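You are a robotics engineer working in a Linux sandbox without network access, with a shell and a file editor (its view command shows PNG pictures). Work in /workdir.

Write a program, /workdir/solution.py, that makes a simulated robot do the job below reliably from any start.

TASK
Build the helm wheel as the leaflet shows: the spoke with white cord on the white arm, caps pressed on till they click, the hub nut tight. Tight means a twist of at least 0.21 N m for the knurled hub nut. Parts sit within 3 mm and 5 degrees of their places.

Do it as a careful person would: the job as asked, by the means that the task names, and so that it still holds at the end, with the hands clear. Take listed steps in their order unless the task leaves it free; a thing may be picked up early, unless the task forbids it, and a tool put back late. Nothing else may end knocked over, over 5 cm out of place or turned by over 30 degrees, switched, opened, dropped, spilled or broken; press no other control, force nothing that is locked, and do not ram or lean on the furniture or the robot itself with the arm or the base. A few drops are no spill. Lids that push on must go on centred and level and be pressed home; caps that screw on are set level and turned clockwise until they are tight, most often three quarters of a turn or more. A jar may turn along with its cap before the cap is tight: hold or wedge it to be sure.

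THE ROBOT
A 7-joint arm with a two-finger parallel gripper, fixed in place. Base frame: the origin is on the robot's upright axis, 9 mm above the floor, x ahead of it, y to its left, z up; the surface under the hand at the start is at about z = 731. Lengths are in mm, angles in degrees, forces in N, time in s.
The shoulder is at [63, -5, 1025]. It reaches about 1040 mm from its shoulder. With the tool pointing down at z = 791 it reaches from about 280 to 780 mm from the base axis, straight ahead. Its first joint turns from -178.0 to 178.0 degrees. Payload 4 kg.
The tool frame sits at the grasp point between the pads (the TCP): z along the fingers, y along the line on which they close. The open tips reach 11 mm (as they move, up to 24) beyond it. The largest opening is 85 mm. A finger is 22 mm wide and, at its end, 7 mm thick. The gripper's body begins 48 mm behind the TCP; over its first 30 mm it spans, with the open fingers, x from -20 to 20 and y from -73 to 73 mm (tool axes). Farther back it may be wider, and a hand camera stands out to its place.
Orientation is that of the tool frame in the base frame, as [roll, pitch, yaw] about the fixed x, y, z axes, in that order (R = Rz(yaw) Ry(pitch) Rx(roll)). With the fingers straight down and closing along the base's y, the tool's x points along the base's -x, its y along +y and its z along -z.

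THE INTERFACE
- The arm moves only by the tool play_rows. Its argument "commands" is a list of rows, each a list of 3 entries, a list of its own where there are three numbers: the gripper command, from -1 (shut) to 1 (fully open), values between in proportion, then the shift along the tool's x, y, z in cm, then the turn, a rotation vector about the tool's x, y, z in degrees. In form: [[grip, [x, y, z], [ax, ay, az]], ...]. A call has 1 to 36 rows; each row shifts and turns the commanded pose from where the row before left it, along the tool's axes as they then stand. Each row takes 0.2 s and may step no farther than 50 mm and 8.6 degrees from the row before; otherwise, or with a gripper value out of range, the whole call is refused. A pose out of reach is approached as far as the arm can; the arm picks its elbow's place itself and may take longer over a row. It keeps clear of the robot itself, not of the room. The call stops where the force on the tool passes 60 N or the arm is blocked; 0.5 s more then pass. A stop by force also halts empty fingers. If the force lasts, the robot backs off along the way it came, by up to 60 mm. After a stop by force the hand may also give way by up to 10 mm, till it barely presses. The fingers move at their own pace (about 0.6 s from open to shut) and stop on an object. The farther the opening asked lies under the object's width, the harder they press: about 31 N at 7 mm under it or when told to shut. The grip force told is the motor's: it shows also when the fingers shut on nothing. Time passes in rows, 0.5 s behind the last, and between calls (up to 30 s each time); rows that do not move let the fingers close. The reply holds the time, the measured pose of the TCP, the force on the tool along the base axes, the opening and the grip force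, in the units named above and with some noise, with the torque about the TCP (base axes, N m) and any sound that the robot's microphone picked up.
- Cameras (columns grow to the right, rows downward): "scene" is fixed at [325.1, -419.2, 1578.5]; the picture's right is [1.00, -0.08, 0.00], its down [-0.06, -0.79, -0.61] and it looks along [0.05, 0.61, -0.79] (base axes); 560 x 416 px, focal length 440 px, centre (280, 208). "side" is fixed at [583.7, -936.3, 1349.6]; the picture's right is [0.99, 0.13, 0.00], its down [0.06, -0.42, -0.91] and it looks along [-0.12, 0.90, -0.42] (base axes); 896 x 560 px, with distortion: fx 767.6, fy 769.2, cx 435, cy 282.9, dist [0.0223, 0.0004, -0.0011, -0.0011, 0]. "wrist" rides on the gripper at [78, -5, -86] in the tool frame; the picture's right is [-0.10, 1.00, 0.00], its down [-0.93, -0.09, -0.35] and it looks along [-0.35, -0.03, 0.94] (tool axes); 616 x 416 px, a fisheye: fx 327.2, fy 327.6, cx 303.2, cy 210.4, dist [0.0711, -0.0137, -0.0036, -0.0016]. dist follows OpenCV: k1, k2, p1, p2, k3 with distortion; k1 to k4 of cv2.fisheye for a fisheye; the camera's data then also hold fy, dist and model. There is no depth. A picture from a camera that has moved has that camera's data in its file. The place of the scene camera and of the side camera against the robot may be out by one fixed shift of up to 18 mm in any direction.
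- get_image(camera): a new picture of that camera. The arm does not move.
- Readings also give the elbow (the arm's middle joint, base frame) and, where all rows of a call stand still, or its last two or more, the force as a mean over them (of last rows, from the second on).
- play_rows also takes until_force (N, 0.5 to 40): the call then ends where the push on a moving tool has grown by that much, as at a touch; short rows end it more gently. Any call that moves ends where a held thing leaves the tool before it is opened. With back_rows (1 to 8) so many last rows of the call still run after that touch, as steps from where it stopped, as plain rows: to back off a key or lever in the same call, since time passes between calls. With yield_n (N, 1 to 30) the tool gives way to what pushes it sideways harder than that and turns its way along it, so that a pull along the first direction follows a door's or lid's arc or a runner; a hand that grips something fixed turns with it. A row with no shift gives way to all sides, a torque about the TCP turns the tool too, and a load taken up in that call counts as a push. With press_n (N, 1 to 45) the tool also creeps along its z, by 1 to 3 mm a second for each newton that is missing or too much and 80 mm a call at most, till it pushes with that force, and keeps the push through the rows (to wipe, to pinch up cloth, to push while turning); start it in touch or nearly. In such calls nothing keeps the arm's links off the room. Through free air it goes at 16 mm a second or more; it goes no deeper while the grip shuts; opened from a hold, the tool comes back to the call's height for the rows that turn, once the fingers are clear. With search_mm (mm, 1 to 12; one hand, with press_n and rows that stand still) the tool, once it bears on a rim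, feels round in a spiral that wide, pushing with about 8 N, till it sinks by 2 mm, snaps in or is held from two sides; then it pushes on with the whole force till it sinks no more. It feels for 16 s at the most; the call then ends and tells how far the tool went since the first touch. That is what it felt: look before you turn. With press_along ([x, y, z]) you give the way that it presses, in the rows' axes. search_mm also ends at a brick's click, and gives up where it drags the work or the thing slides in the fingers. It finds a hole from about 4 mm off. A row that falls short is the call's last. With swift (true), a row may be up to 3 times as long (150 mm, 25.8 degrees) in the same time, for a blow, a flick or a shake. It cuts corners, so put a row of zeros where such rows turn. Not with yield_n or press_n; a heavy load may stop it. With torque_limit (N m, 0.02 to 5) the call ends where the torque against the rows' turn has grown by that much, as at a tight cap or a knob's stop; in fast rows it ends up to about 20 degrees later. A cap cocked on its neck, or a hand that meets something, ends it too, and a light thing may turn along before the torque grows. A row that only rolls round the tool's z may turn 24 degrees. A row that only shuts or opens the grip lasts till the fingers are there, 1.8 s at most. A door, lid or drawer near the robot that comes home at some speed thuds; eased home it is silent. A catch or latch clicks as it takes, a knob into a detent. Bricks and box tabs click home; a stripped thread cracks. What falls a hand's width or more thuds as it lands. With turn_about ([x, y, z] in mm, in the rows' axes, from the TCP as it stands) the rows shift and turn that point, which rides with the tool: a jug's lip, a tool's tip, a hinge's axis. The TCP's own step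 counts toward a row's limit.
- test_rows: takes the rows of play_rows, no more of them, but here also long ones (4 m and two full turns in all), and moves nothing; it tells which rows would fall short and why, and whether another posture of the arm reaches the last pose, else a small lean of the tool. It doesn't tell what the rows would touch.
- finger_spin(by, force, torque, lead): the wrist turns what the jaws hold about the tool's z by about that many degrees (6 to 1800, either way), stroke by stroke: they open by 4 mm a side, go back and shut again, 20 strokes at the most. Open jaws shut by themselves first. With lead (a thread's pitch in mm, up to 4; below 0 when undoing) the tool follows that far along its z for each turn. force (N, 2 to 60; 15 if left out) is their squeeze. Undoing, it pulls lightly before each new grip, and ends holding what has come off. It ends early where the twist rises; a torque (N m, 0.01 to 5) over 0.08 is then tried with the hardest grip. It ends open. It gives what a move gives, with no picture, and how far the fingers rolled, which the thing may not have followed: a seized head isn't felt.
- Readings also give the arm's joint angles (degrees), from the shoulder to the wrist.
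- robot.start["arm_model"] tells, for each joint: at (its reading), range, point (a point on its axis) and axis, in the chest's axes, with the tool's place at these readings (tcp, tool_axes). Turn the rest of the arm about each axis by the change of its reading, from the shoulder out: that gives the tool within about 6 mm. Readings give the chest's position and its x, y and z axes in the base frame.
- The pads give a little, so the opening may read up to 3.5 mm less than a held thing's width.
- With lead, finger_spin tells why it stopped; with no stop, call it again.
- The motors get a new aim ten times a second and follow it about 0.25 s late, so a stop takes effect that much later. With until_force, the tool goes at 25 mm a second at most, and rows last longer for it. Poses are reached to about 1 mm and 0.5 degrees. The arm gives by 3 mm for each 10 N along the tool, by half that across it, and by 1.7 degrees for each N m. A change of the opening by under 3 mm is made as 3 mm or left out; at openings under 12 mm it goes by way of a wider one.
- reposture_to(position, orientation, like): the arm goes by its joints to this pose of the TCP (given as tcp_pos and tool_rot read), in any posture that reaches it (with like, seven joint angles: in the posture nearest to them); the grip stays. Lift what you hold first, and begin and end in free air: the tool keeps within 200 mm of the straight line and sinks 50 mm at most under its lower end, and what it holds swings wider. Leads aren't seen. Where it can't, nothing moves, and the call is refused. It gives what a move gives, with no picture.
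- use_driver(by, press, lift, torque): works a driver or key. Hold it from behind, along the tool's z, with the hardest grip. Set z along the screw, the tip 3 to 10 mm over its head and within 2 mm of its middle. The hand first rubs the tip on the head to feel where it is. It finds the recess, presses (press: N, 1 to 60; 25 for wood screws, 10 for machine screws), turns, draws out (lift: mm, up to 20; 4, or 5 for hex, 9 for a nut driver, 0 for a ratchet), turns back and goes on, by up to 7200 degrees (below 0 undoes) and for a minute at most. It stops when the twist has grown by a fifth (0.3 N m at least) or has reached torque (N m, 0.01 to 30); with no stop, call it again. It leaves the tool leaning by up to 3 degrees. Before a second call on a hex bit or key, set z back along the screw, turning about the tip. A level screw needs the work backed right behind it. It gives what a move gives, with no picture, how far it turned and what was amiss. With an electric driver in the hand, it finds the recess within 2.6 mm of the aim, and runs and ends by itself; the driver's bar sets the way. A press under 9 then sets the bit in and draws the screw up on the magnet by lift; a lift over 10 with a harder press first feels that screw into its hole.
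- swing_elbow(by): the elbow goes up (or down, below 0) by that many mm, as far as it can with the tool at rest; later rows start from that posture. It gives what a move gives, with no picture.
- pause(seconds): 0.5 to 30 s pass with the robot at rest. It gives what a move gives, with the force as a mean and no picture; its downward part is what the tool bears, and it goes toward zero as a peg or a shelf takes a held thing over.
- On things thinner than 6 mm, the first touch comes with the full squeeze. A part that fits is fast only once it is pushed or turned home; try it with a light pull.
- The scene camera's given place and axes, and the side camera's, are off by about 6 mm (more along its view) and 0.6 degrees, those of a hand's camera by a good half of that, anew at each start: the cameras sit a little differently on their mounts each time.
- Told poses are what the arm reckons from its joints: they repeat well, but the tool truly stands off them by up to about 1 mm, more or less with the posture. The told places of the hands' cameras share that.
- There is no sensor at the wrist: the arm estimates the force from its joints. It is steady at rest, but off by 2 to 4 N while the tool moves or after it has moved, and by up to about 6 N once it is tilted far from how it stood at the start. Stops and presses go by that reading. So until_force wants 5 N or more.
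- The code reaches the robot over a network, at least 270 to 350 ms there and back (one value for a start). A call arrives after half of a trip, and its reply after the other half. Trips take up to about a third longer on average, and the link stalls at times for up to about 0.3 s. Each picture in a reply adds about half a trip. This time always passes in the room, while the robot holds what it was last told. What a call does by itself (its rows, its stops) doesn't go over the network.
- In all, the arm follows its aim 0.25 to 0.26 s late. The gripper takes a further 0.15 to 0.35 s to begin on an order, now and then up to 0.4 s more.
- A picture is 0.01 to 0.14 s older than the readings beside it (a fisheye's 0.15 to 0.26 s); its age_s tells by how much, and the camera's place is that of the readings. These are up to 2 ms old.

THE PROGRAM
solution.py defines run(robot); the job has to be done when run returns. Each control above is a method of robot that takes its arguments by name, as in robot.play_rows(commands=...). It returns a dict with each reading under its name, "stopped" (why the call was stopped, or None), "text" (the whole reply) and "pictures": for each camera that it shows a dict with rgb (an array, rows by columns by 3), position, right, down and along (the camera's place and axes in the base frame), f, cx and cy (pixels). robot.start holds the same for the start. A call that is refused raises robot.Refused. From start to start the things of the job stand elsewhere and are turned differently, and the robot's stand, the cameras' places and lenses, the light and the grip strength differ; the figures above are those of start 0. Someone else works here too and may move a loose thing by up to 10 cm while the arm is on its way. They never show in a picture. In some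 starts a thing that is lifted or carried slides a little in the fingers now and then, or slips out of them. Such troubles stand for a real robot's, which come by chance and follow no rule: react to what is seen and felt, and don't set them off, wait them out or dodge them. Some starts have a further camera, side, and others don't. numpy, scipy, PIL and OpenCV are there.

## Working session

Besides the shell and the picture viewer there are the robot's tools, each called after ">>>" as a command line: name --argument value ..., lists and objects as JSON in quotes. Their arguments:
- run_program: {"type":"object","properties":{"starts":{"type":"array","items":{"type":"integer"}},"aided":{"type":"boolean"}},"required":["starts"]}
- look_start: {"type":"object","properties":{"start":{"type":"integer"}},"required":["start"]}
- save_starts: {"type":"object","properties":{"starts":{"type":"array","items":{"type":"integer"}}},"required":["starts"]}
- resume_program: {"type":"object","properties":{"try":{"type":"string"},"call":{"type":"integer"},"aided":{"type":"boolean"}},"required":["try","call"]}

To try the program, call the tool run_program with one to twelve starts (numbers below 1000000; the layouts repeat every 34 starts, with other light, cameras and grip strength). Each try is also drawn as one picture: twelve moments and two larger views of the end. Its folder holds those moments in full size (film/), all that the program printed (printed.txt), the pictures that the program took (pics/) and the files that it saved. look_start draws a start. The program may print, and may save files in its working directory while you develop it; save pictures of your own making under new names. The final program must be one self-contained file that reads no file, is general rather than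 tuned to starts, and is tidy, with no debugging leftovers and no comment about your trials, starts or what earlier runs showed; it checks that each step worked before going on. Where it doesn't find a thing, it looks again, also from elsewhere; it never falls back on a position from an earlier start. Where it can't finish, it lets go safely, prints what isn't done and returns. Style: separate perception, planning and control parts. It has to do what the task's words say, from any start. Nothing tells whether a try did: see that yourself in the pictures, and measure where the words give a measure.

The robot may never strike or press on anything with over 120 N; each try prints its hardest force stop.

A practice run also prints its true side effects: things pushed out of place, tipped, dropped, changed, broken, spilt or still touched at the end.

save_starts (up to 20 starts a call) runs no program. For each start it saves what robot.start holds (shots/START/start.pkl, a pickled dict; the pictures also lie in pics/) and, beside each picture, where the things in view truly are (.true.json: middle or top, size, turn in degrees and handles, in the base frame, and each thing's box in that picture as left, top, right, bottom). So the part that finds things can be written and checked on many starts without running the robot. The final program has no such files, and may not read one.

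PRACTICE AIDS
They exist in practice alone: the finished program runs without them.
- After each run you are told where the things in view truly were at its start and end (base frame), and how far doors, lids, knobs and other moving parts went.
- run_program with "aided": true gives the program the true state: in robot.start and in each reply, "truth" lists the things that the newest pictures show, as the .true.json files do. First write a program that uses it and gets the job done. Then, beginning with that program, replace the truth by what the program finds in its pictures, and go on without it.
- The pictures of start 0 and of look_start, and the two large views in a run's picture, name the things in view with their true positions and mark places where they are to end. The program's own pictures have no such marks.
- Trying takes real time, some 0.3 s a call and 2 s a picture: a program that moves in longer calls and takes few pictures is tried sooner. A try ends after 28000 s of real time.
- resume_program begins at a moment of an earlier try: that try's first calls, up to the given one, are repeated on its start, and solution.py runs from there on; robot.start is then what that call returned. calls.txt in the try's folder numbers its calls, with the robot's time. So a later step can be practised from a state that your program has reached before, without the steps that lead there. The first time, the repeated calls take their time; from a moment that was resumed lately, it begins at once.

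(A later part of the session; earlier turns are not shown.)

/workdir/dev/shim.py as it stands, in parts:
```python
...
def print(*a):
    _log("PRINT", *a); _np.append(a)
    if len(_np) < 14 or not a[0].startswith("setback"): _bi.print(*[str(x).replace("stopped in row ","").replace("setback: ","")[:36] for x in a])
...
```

>>> run_program --starts '[65,66,68,70,73,74,75,77,78,79,83,84]'

```text
start 65: the program ran to its end; ended at 1413 s after 539 calls; force stops 0; side effects: none; picture: runs/019_start65/film.png
truly, at the start (base frame, mm): wheel frame middle [539.0, 17.0, 767.0], turned 125.0 degrees; king spoke middle [524.0, 416.0, 750.0], turned 84.0 degrees; spoke middle [322.0, 330.0, 750.0], turned 98.0 degrees; spoke middle [407.0, 384.0, 750.0], turned -70.0 degrees; spoke middle [446.0, 501.0, 750.0], turned -97.0 degrees; spoke middle [614.0, 409.0, 750.0], turned -82.0 degrees; spoke middle [703.0, 339.0, 750.0], turned -113.0 degrees; rim piece middle [385.0, -297.0, 750.0], turned -95.0 degrees; rim piece middle [332.0, -101.0, 750.0], turned -85.0 degrees; rim piece middle [441.0, -264.0, 750.0], turned -75.0 degrees; rim piece middle [537.0, -244.0, 750.0], turned -92.0 degrees; rim piece middle [624.0, -292.0, 750.0], turned -32.0 degrees; rim piece middle [752.0, -266.0, 750.0], turned 113.0 degrees; hub plate middle [604.0, -505.0, 748.0], turned 2.0 degrees; pin cap middle [433.0, -358.0, 747.0], turned -147.0 degrees; pin cap middle [504.0, -500.0, 747.0], turned 131.0 degrees
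truly, at the end (base frame, mm): wheel frame middle [539.0, 18.0, 767.0], turned 125.0 degrees; king spoke middle [476.0, 109.0, 754.0], turned 125.0 degrees; spoke middle [492.0, -83.0, 754.0], turned -115.0 degrees; spoke middle [587.0, 118.0, 754.0], turned 64.0 degrees; spoke middle [428.0, 9.0, 754.0], turned -175.0 degrees; spoke middle [603.0, -74.0, 754.0], turned -55.0 degrees; spoke middle [650.0, 26.0, 754.0], turned 5.0 degrees; rim piece middle [549.0, -99.0, 754.0], turned -175.0 degrees; rim piece middle [434.0, 67.0, 754.0], turned 65.0 degrees; rim piece middle [530.0, 134.0, 754.0], turned 5.0 degrees; rim piece middle [636.0, 84.0, 754.0], turned -56.0 degrees; rim piece middle [645.0, -32.0, 754.0], turned -115.0 degrees; rim piece middle [444.0, -48.0, 754.0], turned 125.0 degrees; hub plate middle [540.0, 17.0, 772.0], turned 50.0 degrees; pin cap middle [487.0, -92.0, 771.0], turned -68.0 degrees; pin cap middle [471.0, 117.0, 771.0], turned 151.0 degrees
the wheel is built

start 66: the program ran to its end; ended at 1364 s after 547 calls; force stops 0; side effects: none; picture: runs/019_start66/film.png
truly, at the start (base frame, mm): wheel frame middle [458.0, -107.0, 776.0], turned -98.0 degrees; king spoke middle [591.0, -503.0, 759.0], turned -141.0 degrees; spoke middle [453.0, -413.0, 759.0], turned -108.0 degrees; spoke middle [544.0, 253.0, 759.0], turned -81.0 degrees; spoke middle [319.0, 142.0, 759.0], turned -75.0 degrees; spoke middle [511.0, 112.0, 759.0], turned 169.0 degrees; spoke middle [463.0, 257.0, 759.0], turned -99.0 degrees; rim piece middle [249.0, -329.0, 759.0], turned -98.0 degrees; rim piece middle [316.0, -374.0, 759.0], turned -98.0 degrees; rim piece middle [321.0, 373.0, 759.0], turned 85.0 degrees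; rim piece middle [593.0, -297.0, 759.0], turned 160.0 degrees; rim piece middle [450.0, -584.0, 759.0], turned 101.0 degrees; rim piece middle [703.0, 256.0, 759.0], turned -150.0 degrees; hub plate middle [355.0, -556.0, 757.0], turned 153.0 degrees; pin cap middle [294.0, -284.0, 756.0], turned 104.0 degrees; pin cap middle [358.0, -287.0, 756.0], turned 42.0 degrees
truly, at the end (base frame, mm): wheel frame middle [457.0, -107.0, 776.0], turned -98.0 degrees; king spoke middle [441.0, -218.0, 763.0], turned -98.0 degrees; spoke middle [544.0, -177.0, 763.0], turned -38.0 degrees; spoke middle [561.0, -66.0, 763.0], turned 22.0 degrees; spoke middle [354.0, -149.0, 763.0], turned -159.0 degrees; spoke middle [473.0, 3.0, 763.0], turned 82.0 degrees; spoke middle [370.0, -38.0, 763.0], turned 142.0 degrees; rim piece middle [342.0, -91.0, 763.0], turned 81.0 degrees; rim piece middle [529.0, -15.0, 763.0], turned -38.0 degrees; rim piece middle [413.0, 1.0, 763.0], turned 22.0 degrees; rim piece middle [500.0, -216.0, 763.0], turned -158.0 degrees; rim piece middle [385.0, -199.0, 763.0], turned 142.0 degrees; rim piece middle [572.0, -125.0, 763.0], turned -98.0 degrees; hub plate middle [457.0, -107.0, 781.0], turned -152.0 degrees; pin cap middle [362.0, -32.0, 780.0], turned 141.0 degrees; pin cap middle [475.0, 12.0, 780.0], turned 64.0 degrees
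the wheel is built

start 68: the program ran to its end; ended at 1698 s after 703 calls; force stops 0; side effects: none; picture: runs/019_start68/film.png
truly, at the start (base frame, mm): wheel frame middle [349.0, 392.0, 758.0], turned -40.0 degrees; king spoke middle [350.0, 667.0, 741.0], turned -134.0 degrees; spoke middle [51.0, 482.0, 741.0], turned -66.0 degrees; spoke middle [427.0, 89.0, 741.0], turned -62.0 degrees; spoke middle [141.0, 550.0, 741.0], turned -42.0 degrees; spoke middle [144.0, 665.0, 741.0], turned -68.0 degrees; spoke middle [330.0, 782.0, 741.0], turned -174.0 degrees; rim piece middle [295.0, 157.0, 741.0], turned -40.0 degrees; rim piece middle [119.0, 470.0, 741.0], turned -66.0 degrees; rim piece middle [569.0, -8.0, 741.0], turned 143.0 degrees; rim piece middle [504.0, -52.0, 741.0], turned 130.0 degrees; rim piece middle [600.0, 191.0, 741.0], turned -67.0 degrees; rim piece middle [658.0, 223.0, 741.0], turned -67.0 degrees; hub plate middle [740.0, 95.0, 739.0], turned 52.0 degrees; pin cap middle [490.0, -114.0, 738.0], turned -130.0 degrees; pin cap middle [563.0, -174.0, 738.0], turned 177.0 degrees
truly, at the end (base frame, mm): wheel frame middle [297.0, 341.0, 758.0], turned -41.0 degrees; king spoke middle [382.0, 269.0, 745.0], turned -41.0 degrees; spoke middle [192.0, 304.0, 745.0], turned -160.0 degrees; spoke middle [213.0, 413.0, 745.0], turned 139.0 degrees; spoke middle [402.0, 378.0, 745.0], turned 19.0 degrees; spoke middle [318.0, 450.0, 745.0], turned 79.0 degrees; spoke middle [277.0, 232.0, 745.0], turned -100.0 degrees; rim piece middle [222.0, 252.0, 745.0], turned 140.0 degrees; rim piece middle [183.0, 362.0, 745.0], turned 79.0 degrees; rim piece middle [336.0, 231.0, 745.0], turned -160.0 degrees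; rim piece middle [374.0, 429.0, 745.0], turned -41.0 degrees; rim piece middle [259.0, 451.0, 745.0], turned 19.0 degrees; rim piece middle [412.0, 320.0, 745.0], turned -100.0 degrees; hub plate middle [298.0, 342.0, 763.0], turned 87.0 degrees; pin cap middle [319.0, 460.0, 762.0], turned 174.0 degrees; pin cap middle [275.0, 222.0, 762.0], turned -118.0 degrees
setback: the wheel has moved
the wheel is built

start 70: the program ran to its end; ended at 1683 s after 685 calls; force stops 0; side effects: none; picture: runs/019_start70/film.png
truly, at the start (base frame, mm): wheel frame middle [497.0, 53.0, 774.0], turned 101.0 degrees; king spoke middle [594.0, 314.0, 757.0], turned 89.0 degrees; spoke middle [296.0, 220.0, 757.0], turned 103.0 degrees; spoke middle [503.0, -310.0, 757.0], turned -72.0 degrees; spoke middle [443.0, 315.0, 757.0], turned -105.0 degrees; spoke middle [727.0, -305.0, 757.0], turned 11.0 degrees; spoke middle [498.0, 311.0, 757.0], turned -95.0 degrees; rim piece middle [344.0, -370.0, 757.0], turned -41.0 degrees; rim piece middle [570.0, -168.0, 757.0], turned 166.0 degrees; rim piece middle [441.0, -454.0, 757.0], turned -178.0 degrees; rim piece middle [360.0, 344.0, 757.0], turned -102.0 degrees; rim piece middle [574.0, -343.0, 757.0], turned -78.0 degrees; rim piece middle [697.0, 335.0, 757.0], turned 162.0 degrees; hub plate middle [558.0, -483.0, 755.0], turned -6.0 degrees; pin cap middle [514.0, -608.0, 754.0], turned -10.0 degrees; pin cap middle [360.0, -494.0, 754.0], turned -74.0 degrees
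truly, at the end (base frame, mm): wheel frame middle [475.0, 53.0, 774.0], turned 102.0 degrees; king spoke middle [452.0, 162.0, 761.0], turned 102.0 degrees; spoke middle [393.0, -21.0, 761.0], turned -138.0 degrees; spoke middle [499.0, -56.0, 761.0], turned -78.0 degrees; spoke middle [369.0, 88.0, 761.0], turned 162.0 degrees; spoke middle [581.0, 19.0, 761.0], turned -18.0 degrees; spoke middle [558.0, 128.0, 761.0], turned 42.0 degrees; rim piece middle [589.0, 78.0, 761.0], turned -78.0 degrees; rim piece middle [439.0, -57.0, 761.0], turned 162.0 degrees; rim piece middle [554.0, -33.0, 761.0], turned -138.0 degrees; rim piece middle [362.0, 30.0, 761.0], turned 102.0 degrees; rim piece middle [511.0, 164.0, 761.0], turned -18.0 degrees; rim piece middle [398.0, 140.0, 761.0], turned 42.0 degrees; hub plate middle [476.0, 54.0, 779.0], turned 51.0 degrees; pin cap middle [590.0, 16.0, 778.0], turned -179.0 degrees; pin cap middle [385.0, -27.0, 778.0], turned -3.0 degrees
setback: the fingers missed the rim
setback: stopped in row 5: the held thing left the tool; the commanded pose is now the measured one
setback: stopped in row 3: the held thing left the tool; the commanded pose is now the measured one
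the wheel is built

start 73: the program ran to its end; ended at 1481 s after 589 calls; force stops 0; side effects: none; picture: runs/019_start73/film.png
truly, at the start (base frame, mm): wheel frame middle [370.0, 354.0, 763.0], turned 105.0 degrees; king spoke middle [294.0, 718.0, 746.0], turned -60.0 degrees; spoke middle [86.0, 481.0, 746.0], turned -56.0 degrees; spoke middle [521.0, 206.0, 746.0], turned -165.0 degrees; spoke middle [51.0, 461.0, 746.0], turned 128.0 degrees; spoke middle [735.0, 15.0, 746.0], turned -156.0 degrees; spoke middle [209.0, 653.0, 746.0], turned -48.0 degrees; rim piece middle [466.0, 31.0, 746.0], turned -48.0 degrees; rim piece middle [548.0, 32.0, 746.0], turned -66.0 degrees; rim piece middle [651.0, 96.0, 746.0], turned -85.0 degrees; rim piece middle [132.0, 656.0, 746.0], turned 120.0 degrees; rim piece middle [130.0, 541.0, 746.0], turned -48.0 degrees; rim piece middle [674.0, 299.0, 746.0], turned 19.0 degrees; hub plate middle [830.0, 166.0, 744.0], turned 120.0 degrees; pin cap middle [651.0, -115.0, 743.0], turned 114.0 degrees; pin cap middle [691.0, -77.0, 743.0], turned 76.0 degrees
truly, at the end (base frame, mm): wheel frame middle [371.0, 353.0, 763.0], turned 106.0 degrees; king spoke middle [341.0, 460.0, 750.0], turned 106.0 degrees; spoke middle [479.0, 327.0, 750.0], turned -14.0 degrees; spoke middle [293.0, 273.0, 750.0], turned -134.0 degrees; spoke middle [448.0, 434.0, 750.0], turned 46.0 degrees; spoke middle [401.0, 246.0, 750.0], turned -74.0 degrees; spoke middle [263.0, 380.0, 750.0], turned 166.0 degrees; rim piece middle [259.0, 321.0, 750.0], turned 105.0 degrees; rim piece middle [342.0, 241.0, 750.0], turned 166.0 degrees; rim piece middle [455.0, 272.0, 750.0], turned -134.0 degrees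; rim piece middle [483.0, 386.0, 750.0], turned -74.0 degrees; rim piece middle [287.0, 435.0, 750.0], turned 46.0 degrees; rim piece middle [400.0, 466.0, 750.0], turned -14.0 degrees; hub plate middle [372.0, 354.0, 768.0], turned 151.0 degrees; pin cap middle [404.0, 237.0, 767.0], turned -154.0 degrees; pin cap middle [338.0, 470.0, 767.0], turned -42.0 degrees
setback: the cap does not lie as it did
setback: stopped in row 17: the held thing left the tool; the commanded pose is now the measured one
the wheel is built

start 74: the program ran to its end; ended at 1547 s after 618 calls; force stops 0; side effects: none; picture: runs/019_start74/film.png
truly, at the start (base frame, mm): wheel frame middle [349.0, 461.0, 759.0], turned -50.0 degrees; king spoke middle [193.0, 602.0, 742.0], turned -132.0 degrees; spoke middle [358.0, 198.0, 742.0], turned -132.0 degrees; spoke middle [757.0, 80.0, 742.0], turned 87.0 degrees; spoke middle [622.0, 13.0, 742.0], turned -30.0 degrees; spoke middle [680.0, 312.0, 742.0], turned -130.0 degrees; spoke middle [165.0, 373.0, 742.0], turned 116.0 degrees; rim piece middle [385.0, 58.0, 742.0], turned -45.0 degrees; rim piece middle [506.0, 155.0, 742.0], turned 65.0 degrees; rim piece middle [78.0, 540.0, 742.0], turned -59.0 degrees; rim piece middle [313.0, 808.0, 742.0], turned -38.0 degrees; rim piece middle [-15.0, 700.0, 742.0], turned -30.0 degrees; rim piece middle [201.0, 690.0, 742.0], turned -120.0 degrees; hub plate middle [665.0, 160.0, 740.0], turned -53.0 degrees; pin cap middle [245.0, 206.0, 739.0], turned -153.0 degrees; pin cap middle [505.0, -41.0, 739.0], turned 133.0 degrees
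truly, at the end (base frame, mm): wheel frame middle [328.0, 448.0, 759.0], turned -49.0 degrees; king spoke middle [401.0, 364.0, 746.0], turned -49.0 degrees; spoke middle [291.0, 343.0, 746.0], turned -109.0 degrees; spoke middle [255.0, 532.0, 746.0], turned 131.0 degrees; spoke middle [438.0, 469.0, 746.0], turned 11.0 degrees; spoke middle [219.0, 427.0, 746.0], turned -169.0 degrees; spoke middle [365.0, 553.0, 746.0], turned 71.0 degrees; rim piece middle [306.0, 563.0, 746.0], turned 11.0 degrees; rim piece middle [439.0, 410.0, 746.0], turned -109.0 degrees; rim piece middle [240.0, 373.0, 746.0], turned 131.0 degrees; rim piece middle [350.0, 334.0, 746.0], turned -169.0 degrees; rim piece middle [416.0, 525.0, 746.0], turned -49.0 degrees; rim piece middle [218.0, 486.0, 746.0], turned 71.0 degrees; hub plate middle [328.0, 449.0, 764.0], turned 2.0 degrees; pin cap middle [368.0, 562.0, 763.0], turned 83.0 degrees; pin cap middle [288.0, 334.0, 763.0], turned -157.0 degrees
setback: stopped in row 5: the held thing left the tool; the commanded pose is now the measured one
the wheel is built

start 75: the program ran to its end; ended at 1545 s after 618 calls; force stops 0; side effects: none; picture: runs/019_start75/film.png
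truly, at the start (base frame, mm): wheel frame middle [392.0, 352.0, 769.0], turned -36.0 degrees; king spoke middle [103.0, 557.0, 752.0], turned 15.0 degrees; spoke middle [18.0, 491.0, 752.0], turned -27.0 degrees; spoke middle [717.0, -26.0, 752.0], turned 23.0 degrees; spoke middle [672.0, 178.0, 752.0], turned -40.0 degrees; spoke middle [137.0, 663.0, 752.0], turned 145.0 degrees; spoke middle [201.0, 686.0, 752.0], turned -30.0 degrees; rim piece middle [458.0, 84.0, 752.0], turned -50.0 degrees; rim piece middle [147.0, 315.0, 752.0], turned 144.0 degrees; rim piece middle [511.0, 181.0, 752.0], turned -60.0 degrees; rim piece middle [305.0, 694.0, 752.0], turned 159.0 degrees; rim piece middle [602.0, 280.0, 752.0], turned -150.0 degrees; rim piece middle [824.0, 339.0, 752.0], turned 35.0 degrees; hub plate middle [872.0, 181.0, 750.0], turned -41.0 degrees; pin cap middle [617.0, 31.0, 749.0], turned 13.0 degrees; pin cap middle [591.0, 104.0, 749.0], turned -4.0 degrees
truly, at the end (base frame, mm): wheel frame middle [393.0, 351.0, 769.0], turned -36.0 degrees; king spoke middle [483.0, 286.0, 756.0], turned -36.0 degrees; spoke middle [291.0, 306.0, 756.0], turned -156.0 degrees; spoke middle [381.0, 241.0, 756.0], turned -96.0 degrees; spoke middle [495.0, 397.0, 756.0], turned 24.0 degrees; spoke middle [405.0, 462.0, 756.0], turned 84.0 degrees; spoke middle [303.0, 417.0, 756.0], turned 144.0 degrees; rim piece middle [509.0, 339.0, 756.0], turned -96.0 degrees; rim piece middle [277.0, 363.0, 756.0], turned 84.0 degrees; rim piece middle [461.0, 446.0, 756.0], turned -36.0 degrees; rim piece middle [324.0, 258.0, 756.0], turned 144.0 degrees; rim piece middle [440.0, 245.0, 756.0], turned -156.0 degrees; rim piece middle [345.0, 458.0, 756.0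], turned 24.0 degrees; hub plate middle [393.0, 352.0, 774.0], turned 28.0 degrees; pin cap middle [406.0, 472.0, 773.0], turned -53.0 degrees; pin cap middle [295.0, 423.0, 773.0], turned -25.0 degrees
setback: the rim does not lie as it did
setback: stopped in row 33: the held thing left the tool; the commanded pose is now the measured one
the wheel is built

start 77: the program ran to its end; ended at 1581 s after 618 calls; force stops 0; side effects: none; picture: runs/019_start77/film.png
truly, at the start (base frame, mm): wheel frame middle [386.0, 69.0, 759.0], turned 178.0 degrees; king spoke middle [729.0, 349.0, 742.0], turned -50.0 degrees; spoke middle [708.0, -364.0, 742.0], turned -100.0 degrees; spoke middle [375.0, 347.0, 742.0], turned -95.0 degrees; spoke middle [449.0, 400.0, 742.0], turned 89.0 degrees; spoke middle [334.0, 353.0, 742.0], turned 86.0 degrees; spoke middle [633.0, 155.0, 742.0], turned 81.0 degrees; rim piece middle [330.0, -531.0, 742.0], turned -156.0 degrees; rim piece middle [358.0, -292.0, 742.0], turned -88.0 degrees; rim piece middle [479.0, -342.0, 742.0], turned 174.0 degrees; rim piece middle [317.0, -189.0, 742.0], turned 10.0 degrees; rim piece middle [518.0, -229.0, 742.0], turned 90.0 degrees; rim piece middle [515.0, 326.0, 742.0], turned 101.0 degrees; hub plate middle [514.0, -547.0, 740.0], turned 174.0 degrees; pin cap middle [298.0, -296.0, 739.0], turned -172.0 degrees; pin cap middle [545.0, -298.0, 739.0], turned -91.0 degrees
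truly, at the end (base frame, mm): wheel frame middle [456.0, 88.0, 759.0], turned 178.0 degrees; king spoke middle [345.0, 92.0, 746.0], turned 177.0 degrees; spoke middle [568.0, 83.0, 746.0], turned -2.0 degrees; spoke middle [508.0, -11.0, 746.0], turned -63.0 degrees; spoke middle [396.0, -6.0, 746.0], turned -123.0 degrees; spoke middle [405.0, 186.0, 746.0], turned 118.0 degrees; spoke middle [516.0, 182.0, 746.0], turned 58.0 degrees; rim piece middle [554.0, 25.0, 746.0], turned -122.0 degrees; rim piece middle [358.0, 150.0, 746.0], turned 57.0 degrees; rim piece middle [451.0, -28.0, 746.0], turned 178.0 degrees; rim piece middle [559.0, 142.0, 746.0], turned -62.0 degrees; rim piece middle [353.0, 34.0, 746.0], turned 118.0 degrees; rim piece middle [461.0, 204.0, 746.0], turned -2.0 degrees; hub plate middle [456.0, 87.0, 764.0], turned -144.0 degrees; pin cap middle [577.0, 83.0, 764.0], turned 4.0 degrees; pin cap middle [512.0, -19.0, 764.0], turned 26.0 degrees
setback: the arm fell short
setback: stopped in row 19: the held thing left the tool; the commanded pose is now the measured one
the wheel is built

start 78: the program ran to its end; ended at 1414 s after 550 calls; force stops 0; side effects: none; picture: runs/019_start78/film.png
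truly, at the start (base frame, mm): wheel frame middle [328.0, 317.0, 759.0], turned 142.0 degrees; king spoke middle [691.0, 348.0, 742.0], turned -151.0 degrees; spoke middle [-37.0, 460.0, 742.0], turned -47.0 degrees; spoke middle [19.0, 492.0, 742.0], turned 123.0 degrees; spoke middle [116.0, 536.0, 742.0], turned -34.0 degrees; spoke middle [642.0, -40.0, 742.0], turned -55.0 degrees; spoke middle [141.0, 594.0, 742.0], turned -39.0 degrees; rim piece middle [519.0, 73.0, 742.0], turned 6.0 degrees; rim piece middle [651.0, 241.0, 742.0], turned -39.0 degrees; rim piece middle [551.0, 163.0, 742.0], turned -52.0 degrees; rim piece middle [601.0, 200.0, 742.0], turned -42.0 degrees; rim piece middle [219.0, 613.0, 742.0], turned -26.0 degrees; rim piece middle [257.0, 684.0, 742.0], turned -30.0 degrees; hub plate middle [697.0, 95.0, 740.0], turned -139.0 degrees; pin cap middle [600.0, -81.0, 739.0], turned 64.0 degrees; pin cap middle [426.0, 109.0, 739.0], turned -155.0 degrees
truly, at the end (base frame, mm): wheel frame middle [329.0, 316.0, 759.0], turned 142.0 degrees; king spoke middle [241.0, 385.0, 746.0], turned 142.0 degrees; spoke middle [226.0, 274.0, 746.0], turned -158.0 degrees; spoke middle [433.0, 358.0, 746.0], turned 22.0 degrees; spoke middle [345.0, 427.0, 746.0], turned 82.0 degrees; spoke middle [314.0, 206.0, 746.0], turned -98.0 degrees; spoke middle [417.0, 248.0, 746.0], turned -38.0 degrees; rim piece middle [259.0, 225.0, 746.0], turned 142.0 degrees; rim piece middle [445.0, 300.0, 746.0], turned -98.0 degrees; rim piece middle [373.0, 209.0, 746.0], turned -158.0 degrees; rim piece middle [214.0, 332.0, 746.0], turned 82.0 degrees; rim piece middle [285.0, 424.0, 746.0], turned 22.0 degrees; rim piece middle [401.0, 408.0, 746.0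], turned -38.0 degrees; hub plate middle [330.0, 317.0, 764.0], turned -102.0 degrees; pin cap middle [425.0, 242.0, 763.0], turned -170.0 degrees; pin cap middle [313.0, 196.0, 763.0], turned -118.0 degrees
setback: the fingers missed the spoke
the wheel is built

start 79: the program ran to its end; ended at 1499 s after 581 calls; force stops 0; side effects: none; picture: runs/019_start79/film.png
truly, at the start (base frame, mm): wheel frame middle [397.0, 235.0, 759.0], turned 20.0 degrees; king spoke middle [608.0, 404.0, 742.0], turned 133.0 degrees; spoke middle [17.0, 515.0, 742.0], turned -43.0 degrees; spoke middle [103.0, 515.0, 742.0], turned -33.0 degrees; spoke middle [163.0, 570.0, 742.0], turned -22.0 degrees; spoke middle [228.0, 650.0, 742.0], turned -37.0 degrees; spoke middle [807.0, 316.0, 742.0], turned -142.0 degrees; rim piece middle [544.0, 9.0, 742.0], turned -60.0 degrees; rim piece middle [703.0, 189.0, 742.0], turned 124.0 degrees; rim piece middle [612.0, 18.0, 742.0], turned 137.0 degrees; rim piece middle [644.0, 136.0, 742.0], turned -59.0 degrees; rim piece middle [349.0, 771.0, 742.0], turned -31.0 degrees; rim piece middle [293.0, 469.0, 742.0], turned 59.0 degrees; hub plate middle [802.0, 111.0, 740.0], turned -118.0 degrees; pin cap middle [714.0, -67.0, 739.0], turned -86.0 degrees; pin cap middle [673.0, -139.0, 739.0], turned -2.0 degrees
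truly, at the end (base frame, mm): wheel frame middle [397.0, 234.0, 759.0], turned 20.0 degrees; king spoke middle [502.0, 272.0, 746.0], turned 19.0 degrees; spoke middle [292.0, 197.0, 746.0], turned -160.0 degrees; spoke middle [377.0, 125.0, 746.0], turned -101.0 degrees; spoke middle [417.0, 344.0, 746.0], turned 80.0 degrees; spoke middle [312.0, 306.0, 746.0], turned 140.0 degrees; spoke middle [482.0, 163.0, 746.0], turned -40.0 degrees; rim piece middle [283.0, 255.0, 746.0], turned 79.0 degrees; rim piece middle [512.0, 214.0, 746.0], turned -101.0 degrees; rim piece middle [322.0, 146.0, 746.0], turned 140.0 degrees; rim piece middle [436.0, 125.0, 746.0], turned -160.0 degrees; rim piece middle [472.0, 323.0, 746.0], turned -41.0 degrees; rim piece middle [359.0, 344.0, 746.0], turned 20.0 degrees; hub plate middle [398.0, 235.0, 764.0], turned -84.0 degrees; pin cap middle [419.0, 353.0, 763.0], turned -157.0 degrees; pin cap middle [283.0, 194.0, 763.0], turned 33.0 degrees
the wheel is built

start 83: the program ran to its end; ended at 1493 s after 625 calls; force stops 0; side effects: none; picture: runs/019_start83/film.png
truly, at the start (base frame, mm): wheel frame middle [340.0, 345.0, 776.0], turned -48.0 degrees; king spoke middle [584.0, 87.0, 759.0], turned 128.0 degrees; spoke middle [-77.0, 529.0, 759.0], turned 159.0 degrees; spoke middle [65.0, 396.0, 759.0], turned -27.0 degrees; spoke middle [462.0, 44.0, 759.0], turned 164.0 degrees; spoke middle [171.0, 539.0, 759.0], turned -51.0 degrees; spoke middle [414.0, 541.0, 759.0], turned -31.0 degrees; rim piece middle [89.0, 454.0, 759.0], turned 145.0 degrees; rim piece middle [624.0, -57.0, 759.0], turned -139.0 degrees; rim piece middle [733.0, 271.0, 759.0], turned 11.0 degrees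; rim piece middle [611.0, 207.0, 759.0], turned 131.0 degrees; rim piece middle [770.0, 37.0, 759.0], turned 48.0 degrees; rim piece middle [222.0, 739.0, 759.0], turned -52.0 degrees; hub plate middle [706.0, 137.0, 757.0], turned -53.0 degrees; pin cap middle [376.0, 143.0, 756.0], turned 179.0 degrees; pin cap middle [558.0, -10.0, 756.0], turned -153.0 degrees
truly, at the end (base frame, mm): wheel frame middle [340.0, 344.0, 776.0], turned -48.0 degrees; king spoke middle [414.0, 261.0, 763.0], turned -48.0 degrees; spoke middle [449.0, 367.0, 763.0], turned 12.0 degrees; spoke middle [375.0, 450.0, 763.0], turned 72.0 degrees; spoke middle [305.0, 239.0, 763.0], turned -108.0 degrees; spoke middle [231.0, 322.0, 763.0], turned -168.0 degrees; spoke middle [266.0, 428.0, 763.0], turned 132.0 degrees; rim piece middle [229.0, 381.0, 763.0], turned 71.0 degrees; rim piece middle [363.0, 230.0, 763.0], turned -168.0 degrees; rim piece middle [317.0, 459.0, 763.0], turned 12.0 degrees; rim piece middle [451.0, 308.0, 763.0], turned -108.0 degrees; rim piece middle [254.0, 267.0, 763.0], turned 132.0 degrees; rim piece middle [427.0, 422.0, 763.0], turned -48.0 degrees; hub plate middle [340.0, 345.0, 781.0], turned -33.0 degrees; pin cap middle [260.0, 435.0, 781.0], turned 131.0 degrees; pin cap middle [222.0, 320.0, 781.0], turned -112.0 degrees
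setback: stopped in row 3: the held thing left the tool; the commanded pose is now the measured one
setback: stopped in row 3: the held thing left the tool; the commanded pose is now the measured one
the wheel is built

start 84: the program ran to its end; ended at 2009 s after 795 calls; force stops 0; side effects: none; picture: runs/019_start84/film.png
truly, at the start (base frame, mm): wheel frame middle [392.0, 32.0, 760.0], turned 22.0 degrees; king spoke middle [405.0, 426.0, 743.0], turned 160.0 degrees; spoke middle [685.0, -343.0, 743.0], turned 90.0 degrees; spoke middle [354.0, -266.0, 743.0], turned -106.0 degrees; spoke middle [295.0, -196.0, 743.0], turned 80.0 degrees; spoke middle [572.0, -1.0, 743.0], turned -82.0 degrees; spoke middle [519.0, 428.0, 743.0], turned -71.0 degrees; rim piece middle [621.0, 444.0, 743.0], turned 96.0 degrees; rim piece middle [518.0, 214.0, 743.0], turned -173.0 degrees; rim piece middle [312.0, 213.0, 743.0], turned 172.0 degrees; rim piece middle [633.0, -195.0, 743.0], turned -160.0 degrees; rim piece middle [481.0, -162.0, 743.0], turned 1.0 degrees; rim piece middle [261.0, 490.0, 743.0], turned 79.0 degrees; hub plate middle [400.0, -416.0, 741.0], turned 4.0 degrees; pin cap middle [517.0, -361.0, 740.0], turned 172.0 degrees; pin cap middle [443.0, -312.0, 740.0], turned -101.0 degrees
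truly, at the end (base frame, mm): wheel frame middle [432.0, 170.0, 760.0], turned 20.0 degrees; king spoke middle [537.0, 208.0, 747.0], turned 20.0 degrees; spoke middle [452.0, 280.0, 747.0], turned 80.0 degrees; spoke middle [328.0, 133.0, 747.0], turned -160.0 degrees; spoke middle [517.0, 98.0, 747.0], turned -40.0 degrees; spoke middle [413.0, 61.0, 747.0], turned -100.0 degrees; spoke middle [347.0, 241.0, 747.0], turned 140.0 degrees; rim piece middle [357.0, 82.0, 747.0], turned 140.0 degrees; rim piece middle [547.0, 150.0, 747.0], turned -100.0 degrees; rim piece middle [317.0, 190.0, 747.0], turned 80.0 degrees; rim piece middle [472.0, 60.0, 747.0], turned -160.0 degrees; rim piece middle [507.0, 259.0, 747.0], turned -40.0 degrees; rim piece middle [392.0, 279.0, 747.0], turned 20.0 degrees; hub plate middle [433.0, 170.0, 765.0], turned 69.0 degrees; pin cap middle [411.0, 51.0, 764.0], turned -93.0 degrees; pin cap middle [546.0, 211.0, 764.0], turned 115.0 degrees
setback: the arm fell short
setback: the rim does not lie as it did
setback: stopped in row 4: the held thing left the tool; the commanded pose is now the measured one
setback: stopped in row 7: the held thing left the tool; the commanded pose is now the measured one
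the wheel is built
```

```bash
cd /workdir; ls runs/019_start65 runs/019_start65/film; tail -30 runs/019_start65/calls.txt | cut -c1-220; ls runs/019_start65/pics | tail -5
```

```text
runs/019_start65:
calls.txt
film
film.png
pics
printed.txt
solution.py

runs/019_start65/film:
00_0s.png
01_51s.png
02_98s.png
03_140s.png
04_226s.png
05_315s.png
06_450s.png
07_618s.png
08_859s.png
09_1005s.png
10_1240s.png
11_1413s.png
510 1339.4 s play_rows
511 1341.1 s play_rows
512 1342.5 s play_rows
513 1345.8 s play_rows
514 1347.2 s pause
515 1347.5 s get_image
516 1349.2 s play_rows
517 1351.5 s play_rows
518 1353.5 s play_rows
519 1366.5 s finger_spin
520 1367.9 s pause
521 1380.2 s finger_spin
522 1381.6 s pause
523 1383.2 s play_rows
524 1384.3 s play_rows
525 1385.9 s play_rows
526 1387.3 s play_rows
527 1390.6 s play_rows
528 1391.9 s pause
529 1392.2 s get_image
530 1395.6 s play_rows
531 1396.9 s pause
532 1397.3 s get_image
533 1400.7 s play_rows
534 1402.1 s pause
535 1402.5 s get_image
536 1405.9 s play_rows
537 1407.2 s pause
538 1407.6 s get_image
539 1412.8 s play_rows
587_wrist.png
590_wrist.json
590_wrist.png
594_wrist.json
594_wrist.png
```

View /workdir/runs/019_start84/film.png

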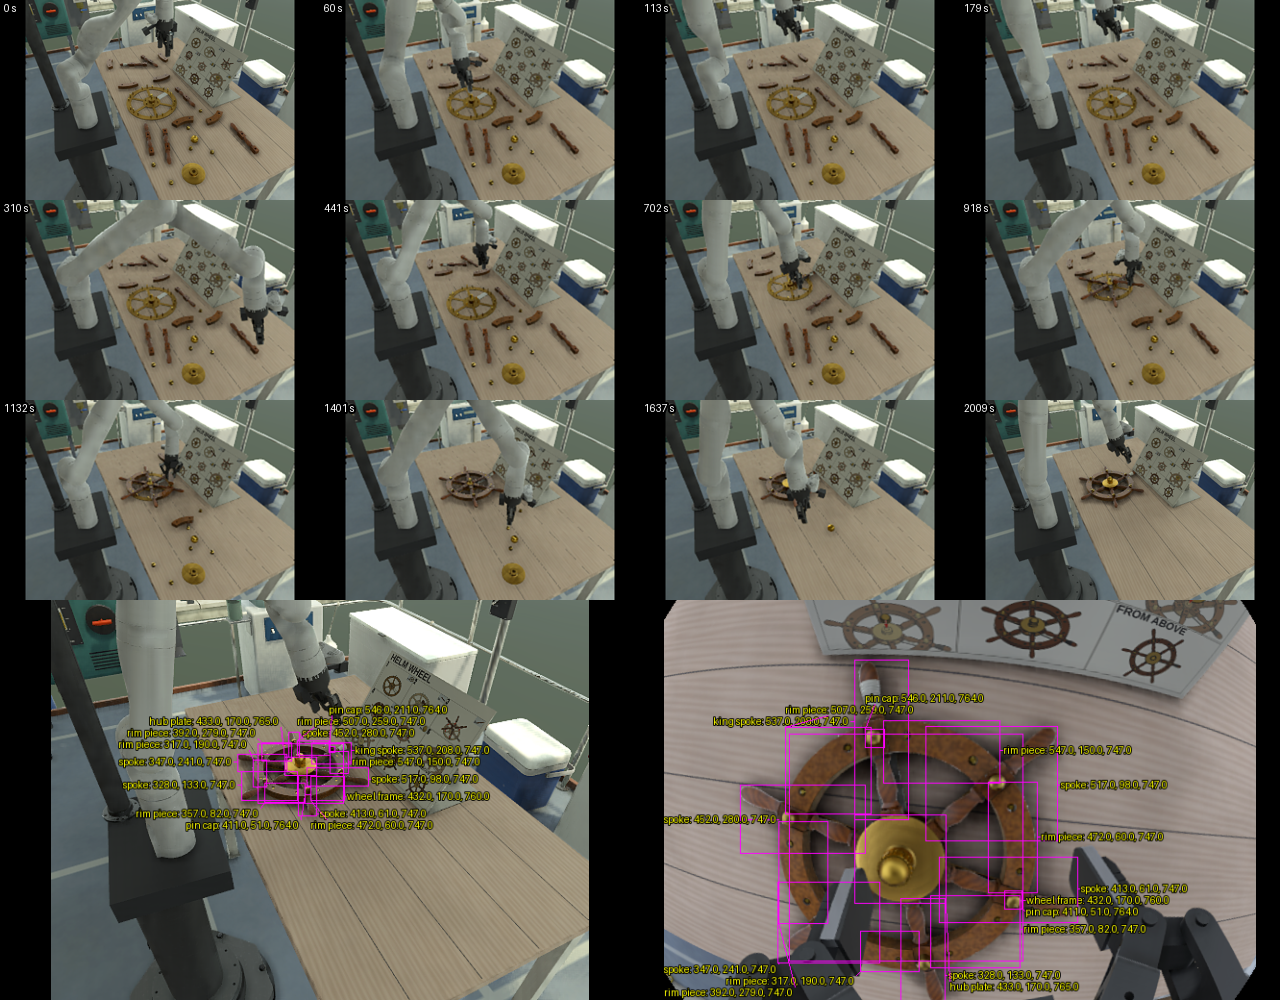

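```bash
cd /workdir && cat > dev/ends.py <<'EOF'
import sys,glob,cv2,numpy as np,os
ims=[]
for d in sorted(glob.glob(f'/workdir/runs/{sys.argv[1]}_*'),key=lambda d:int(d.split('start')[1])):
    p=sorted(glob.glob(d+'/pics/*_wrist.png'),key=lambda f:int(os.path.basename(f).split('_')[0]))[int(sys.argv[2])]
    im=cv2.imread(p)[:, 60:-60]; im=cv2.resize(im,(496,416)); cv2.putText(im,d.split('_')[1],(5,22),0,.8,(0,0,255),2); ims.append(im)
while len(ims)%4: ims.append(ims[0]*0)
cv2.imwrite('/workdir/tmp/a.png',np.vstack([np.hstack(ims[i:i+4]) for i in range(0,len(ims),4)]))
EOF
python3 dev/ends.py 019 -4; for d in runs/019_*; do echo $d $(grep finger_spin $d/calls.txt | awk '{print $2}' | tr '\n' ' '); done
```

```text
runs/019_start65 1158.0 1240.1 1335.4 1366.5 1380.2
runs/019_start66 1125.4 1215.9 1285.8 1330.4
runs/019_start68 1488.7 1571.7 1649.4 1662.8
runs/019_start70 1439.5 1523.4 1606.0 1636.6 1650.0
runs/019_start73 1241.6 1325.2 1407.8 1441.5
runs/019_start74 1303.5 1386.0 1468.8 1500.3 1513.9
runs/019_start75 1334.0 1416.8 1494.5 1508.0
runs/019_start77 1339.1 1422.8 1498.4 1533.0 1547.0
runs/019_start78 1180.2 1267.8 1345.3 1373.9
runs/019_start79 1248.0 1335.7 1413.3 1447.6 1461.1
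runs/019_start83 1253.4 1346.2 1415.1 1448.1 1461.3
runs/019_start84 1727.5 1811.3 1897.4 1931.3 1975.7
```

View /workdir/tmp/a.png

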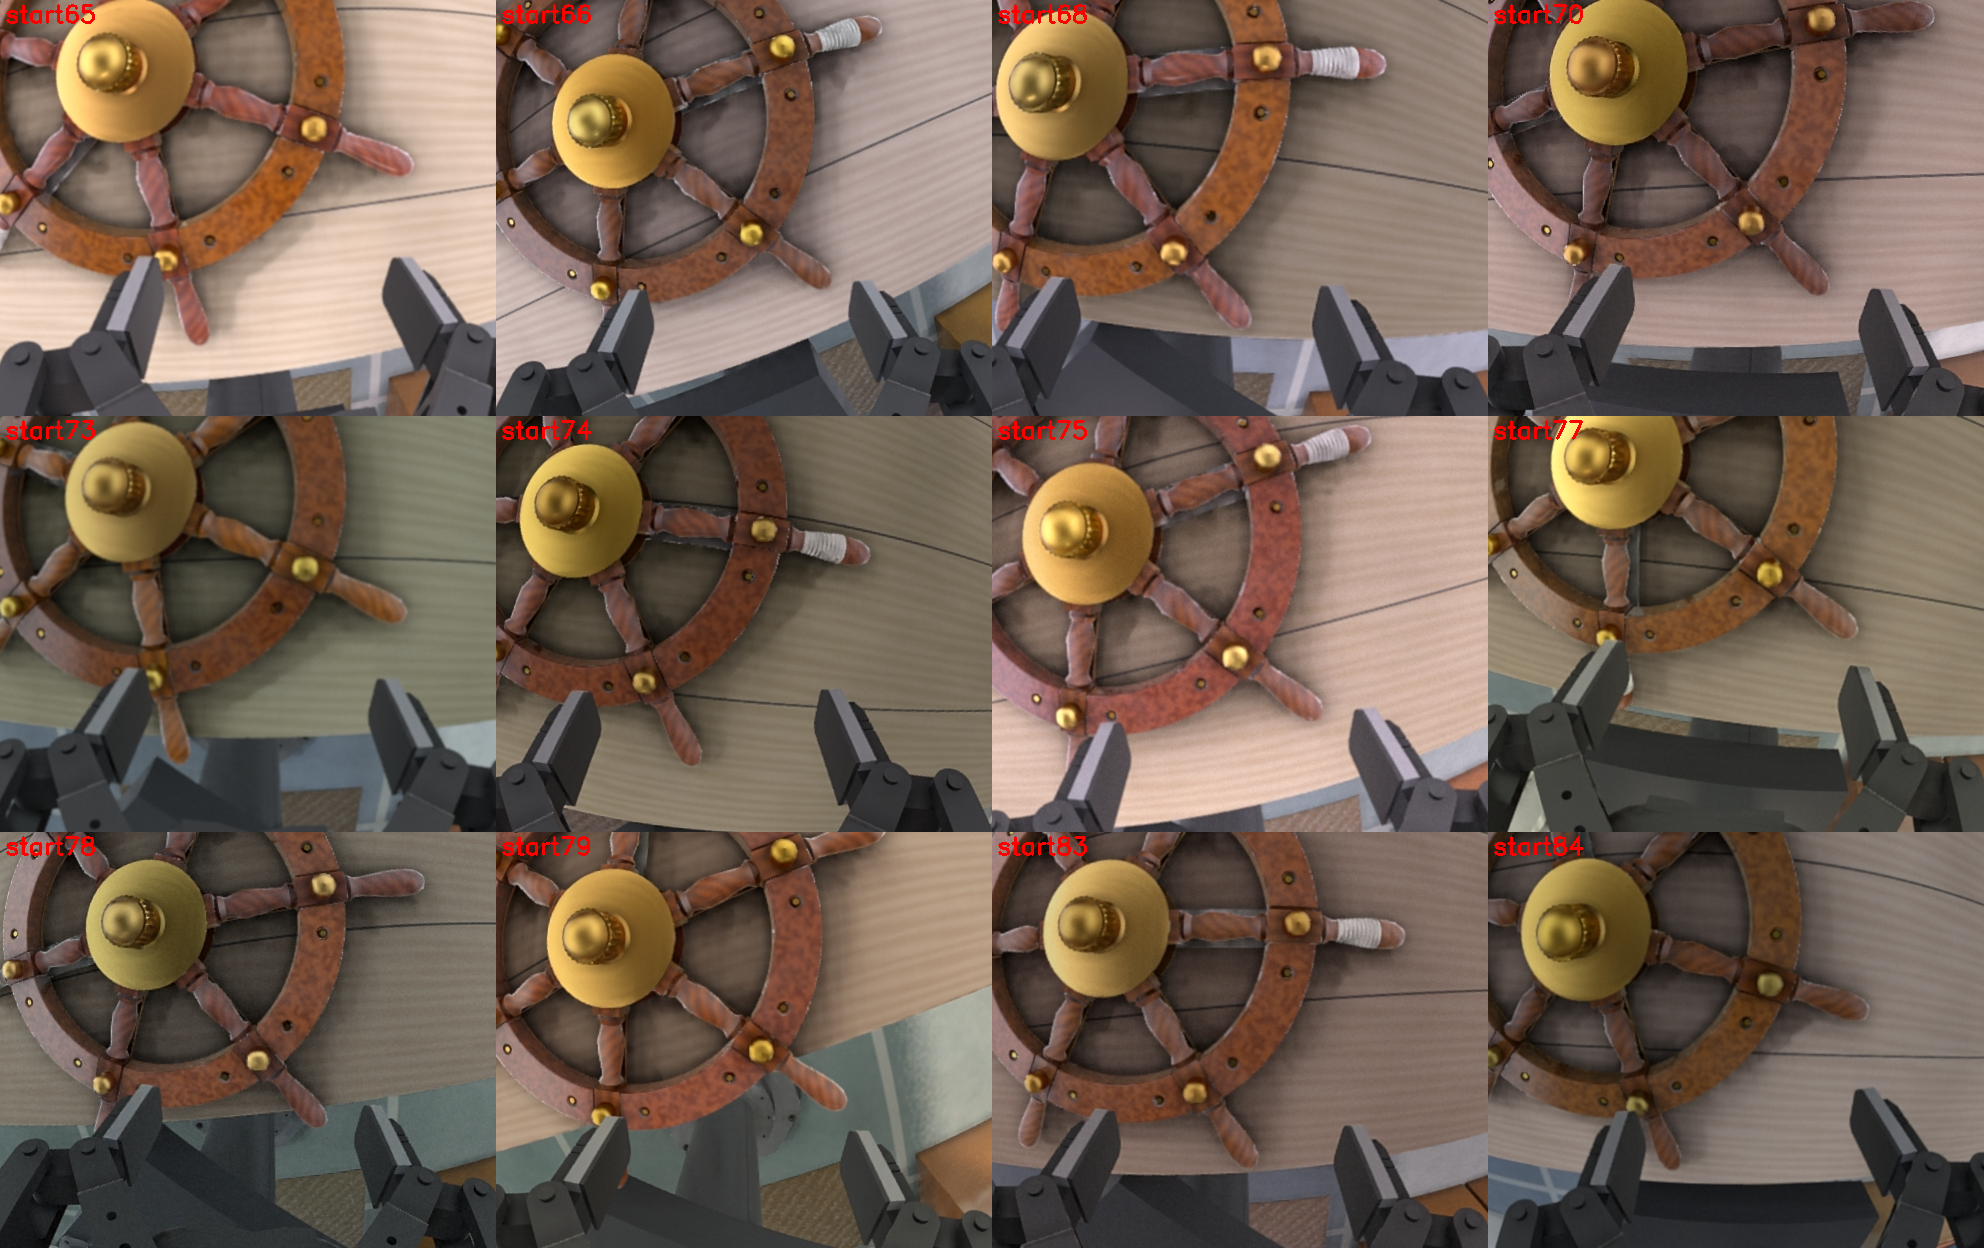

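```bash
cd /workdir && python3 dev/ends.py 019 -1; cat > dev/meas.py <<'EOF'
import sys,numpy as np
w=lambda a,p=360:(a+p/2)%p-p/2
for l in open(sys.argv[1]):
    n,r=l.split(':'); T=np.array([[float(x) for x in t.split()] for t in r.split(',')]); F=T[0]; e=[];a=[]
    for i,t in enumerate(T[1:],1):
        R,off,dz,turn=(111,0,-13,0) if i<7 else (116.3,30,-13,-90) if i<13 else (0,0,5,None) if i==13 else (121,0,4,None)
        b=np.degrees(np.arctan2(t[1]-F[1],t[0]-F[0])); k=0 if i==1 else round((b-F[3]-off)/60); g=F[3]+off+60*k
        e.append(np.linalg.norm(t[:3]-F[:3]-[R*np.cos(np.radians(g)),R*np.sin(np.radians(g)),dz]))
        if turn is not None: a.append(abs(w(t[3]-g-turn)))
    print(n,len(T),'max mm %.1f max deg %.0f'%(max(e),max(a)))
EOF
cat > tmp/019.txt <<'EOF'
65: 539 18 767 125,476 109 754 125,492 -83 754 -115,587 118 754 64,428 9 754 -175,603 -74 754 -55,650 26 754 5,549 -99 754 -175,434 67 754 65,530 134 754 5,636 84 754 -56,645 -32 754 -115,444 -48 754 125,540 17 772 0,487 -92 771 0,471 117 771 0
66: 457 -107 776 -98,441 -218 763 -98,544 -177 763 -38,561 -66 763 22,354 -149 763 -159,473 3 763 82,370 -38 763 142,342 -91 763 81,529 -15 763 -38,413 1 763 22,500 -216 763 -158,385 -199 763 142,572 -125 763 -98,457 -107 781 0,362 -32 780 0,475 12 780 0
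68: 297 341 758 -41,382 269 745 -41,192 304 745 -160,213 413 745 139,402 378 745 19,318 450 745 79,277 232 745 -100,222 252 745 140,183 362 745 79,336 231 745 -160,374 429 745 -41,259 451 745 19,412 320 745 -100,298 342 763 0,319 460 762 0,275 222 762 0
70: 475 53 774 102,452 162 761 102,393 -21 761 -138,499 -56 761 -78,369 88 761 162,581 19 761 -18,558 128 761 42,589 78 761 -78,439 -57 761 162,554 -33 761 -138,362 30 761 102,511 164 761 -18,398 140 761 42,476 54 779 0,590 16 778 0,385 -27 778 0
73: 371 353 763 106,341 460 750 106,479 327 750 -14,293 273 750 -134,448 434 750 46,401 246 750 -74,263 380 750 166,259 321 750 105,342 241 750 166,455 272 750 -134,483 386 750 -74,287 435 750 46,400 466 750 -14,372 354 768 0,404 237 767 0,338 470 767 0
74: 328 448 759 -49,401 364 746 -49,291 343 746 -109,255 532 746 131,438 469 746 11,219 427 746 -169,365 553 746 71,306 563 746 11,439 410 746 -109,240 373 746 131,350 334 746 -169,416 525 746 -49,218 486 746 71,328 449 764 0,368 562 763 0,288 334 763 0
75: 393 351 769 -36,483 286 756 -36,291 306 756 -156,381 241 756 -96,495 397 756 24,405 462 756 84,303 417 756 144,509 339 756 -96,277 363 756 84,461 446 756 -36,324 258 756 144,440 245 756 -156,345 458 756 24,393 352 774 0,406 472 773 0,295 423 773 0
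77: 456 88 759 178,345 92 746 177,568 83 746 -2,508 -11 746 -63,396 -6 746 -123,405 186 746 118,516 182 746 58,554 25 746 -122,358 150 746 57,451 -28 746 178,559 142 746 -62,353 34 746 118,461 204 746 -2,456 87 764 0,577 83 764 0,512 -19 764 0
78: 329 316 759 142,241 385 746 142,226 274 746 -158,433 358 746 22,345 427 746 82,314 206 746 -98,417 248 746 -38,259 225 746 142,445 300 746 -98,373 209 746 -158,214 332 746 82,285 424 746 22,401 408 746 -38,330 317 764 0,425 242 763 0,313 196 763 0
79: 397 234 759 20,502 272 746 19,292 197 746 -160,377 125 746 -101,417 344 746 80,312 306 746 140,482 163 746 -40,283 255 746 79,512 214 746 -101,322 146 746 140,436 125 746 -160,472 323 746 -41,359 344 746 20,398 235 764 0,419 353 763 0,283 194 763 0
83: 340 344 776 -48,414 261 763 -48,449 367 763 12,375 450 763 72,305 239 763 -108,231 322 763 -168,266 428 763 132,229 381 763 71,363 230 763 -168,317 459 763 12,451 308 763 -108,254 267 763 132,427 422 763 -48,340 345 781 0,260 435 781 0,222 320 781 0
84: 432 170 760 20,537 208 747 20,452 280 747 80,328 133 747 -160,517 98 747 -40,413 61 747 -100,347 241 747 140,357 82 747 140,547 150 747 -100,317 190 747 80,472 60 747 -160,507 259 747 -40,392 279 747 20,433 170 765 0,411 51 764 0,546 211 764 0
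EOF
python3 dev/meas.py tmp/019.txt; cmp solution.py runs/019_start65/solution.py && echo same file
```

```text
65 16 max mm 1.9 max deg 1
66 16 max mm 1.8 max deg 1
68 16 max mm 1.8 max deg 1
70 16 max mm 1.4 max deg 0
73 16 max mm 1.4 max deg 1
74 16 max mm 1.3 max deg 0
75 16 max mm 1.3 max deg 0
77 16 max mm 1.6 max deg 1
78 16 max mm 1.7 max deg 0
79 16 max mm 1.9 max deg 1
83 16 max mm 1.8 max deg 1
84 16 max mm 1.1 max deg 0
same file
```

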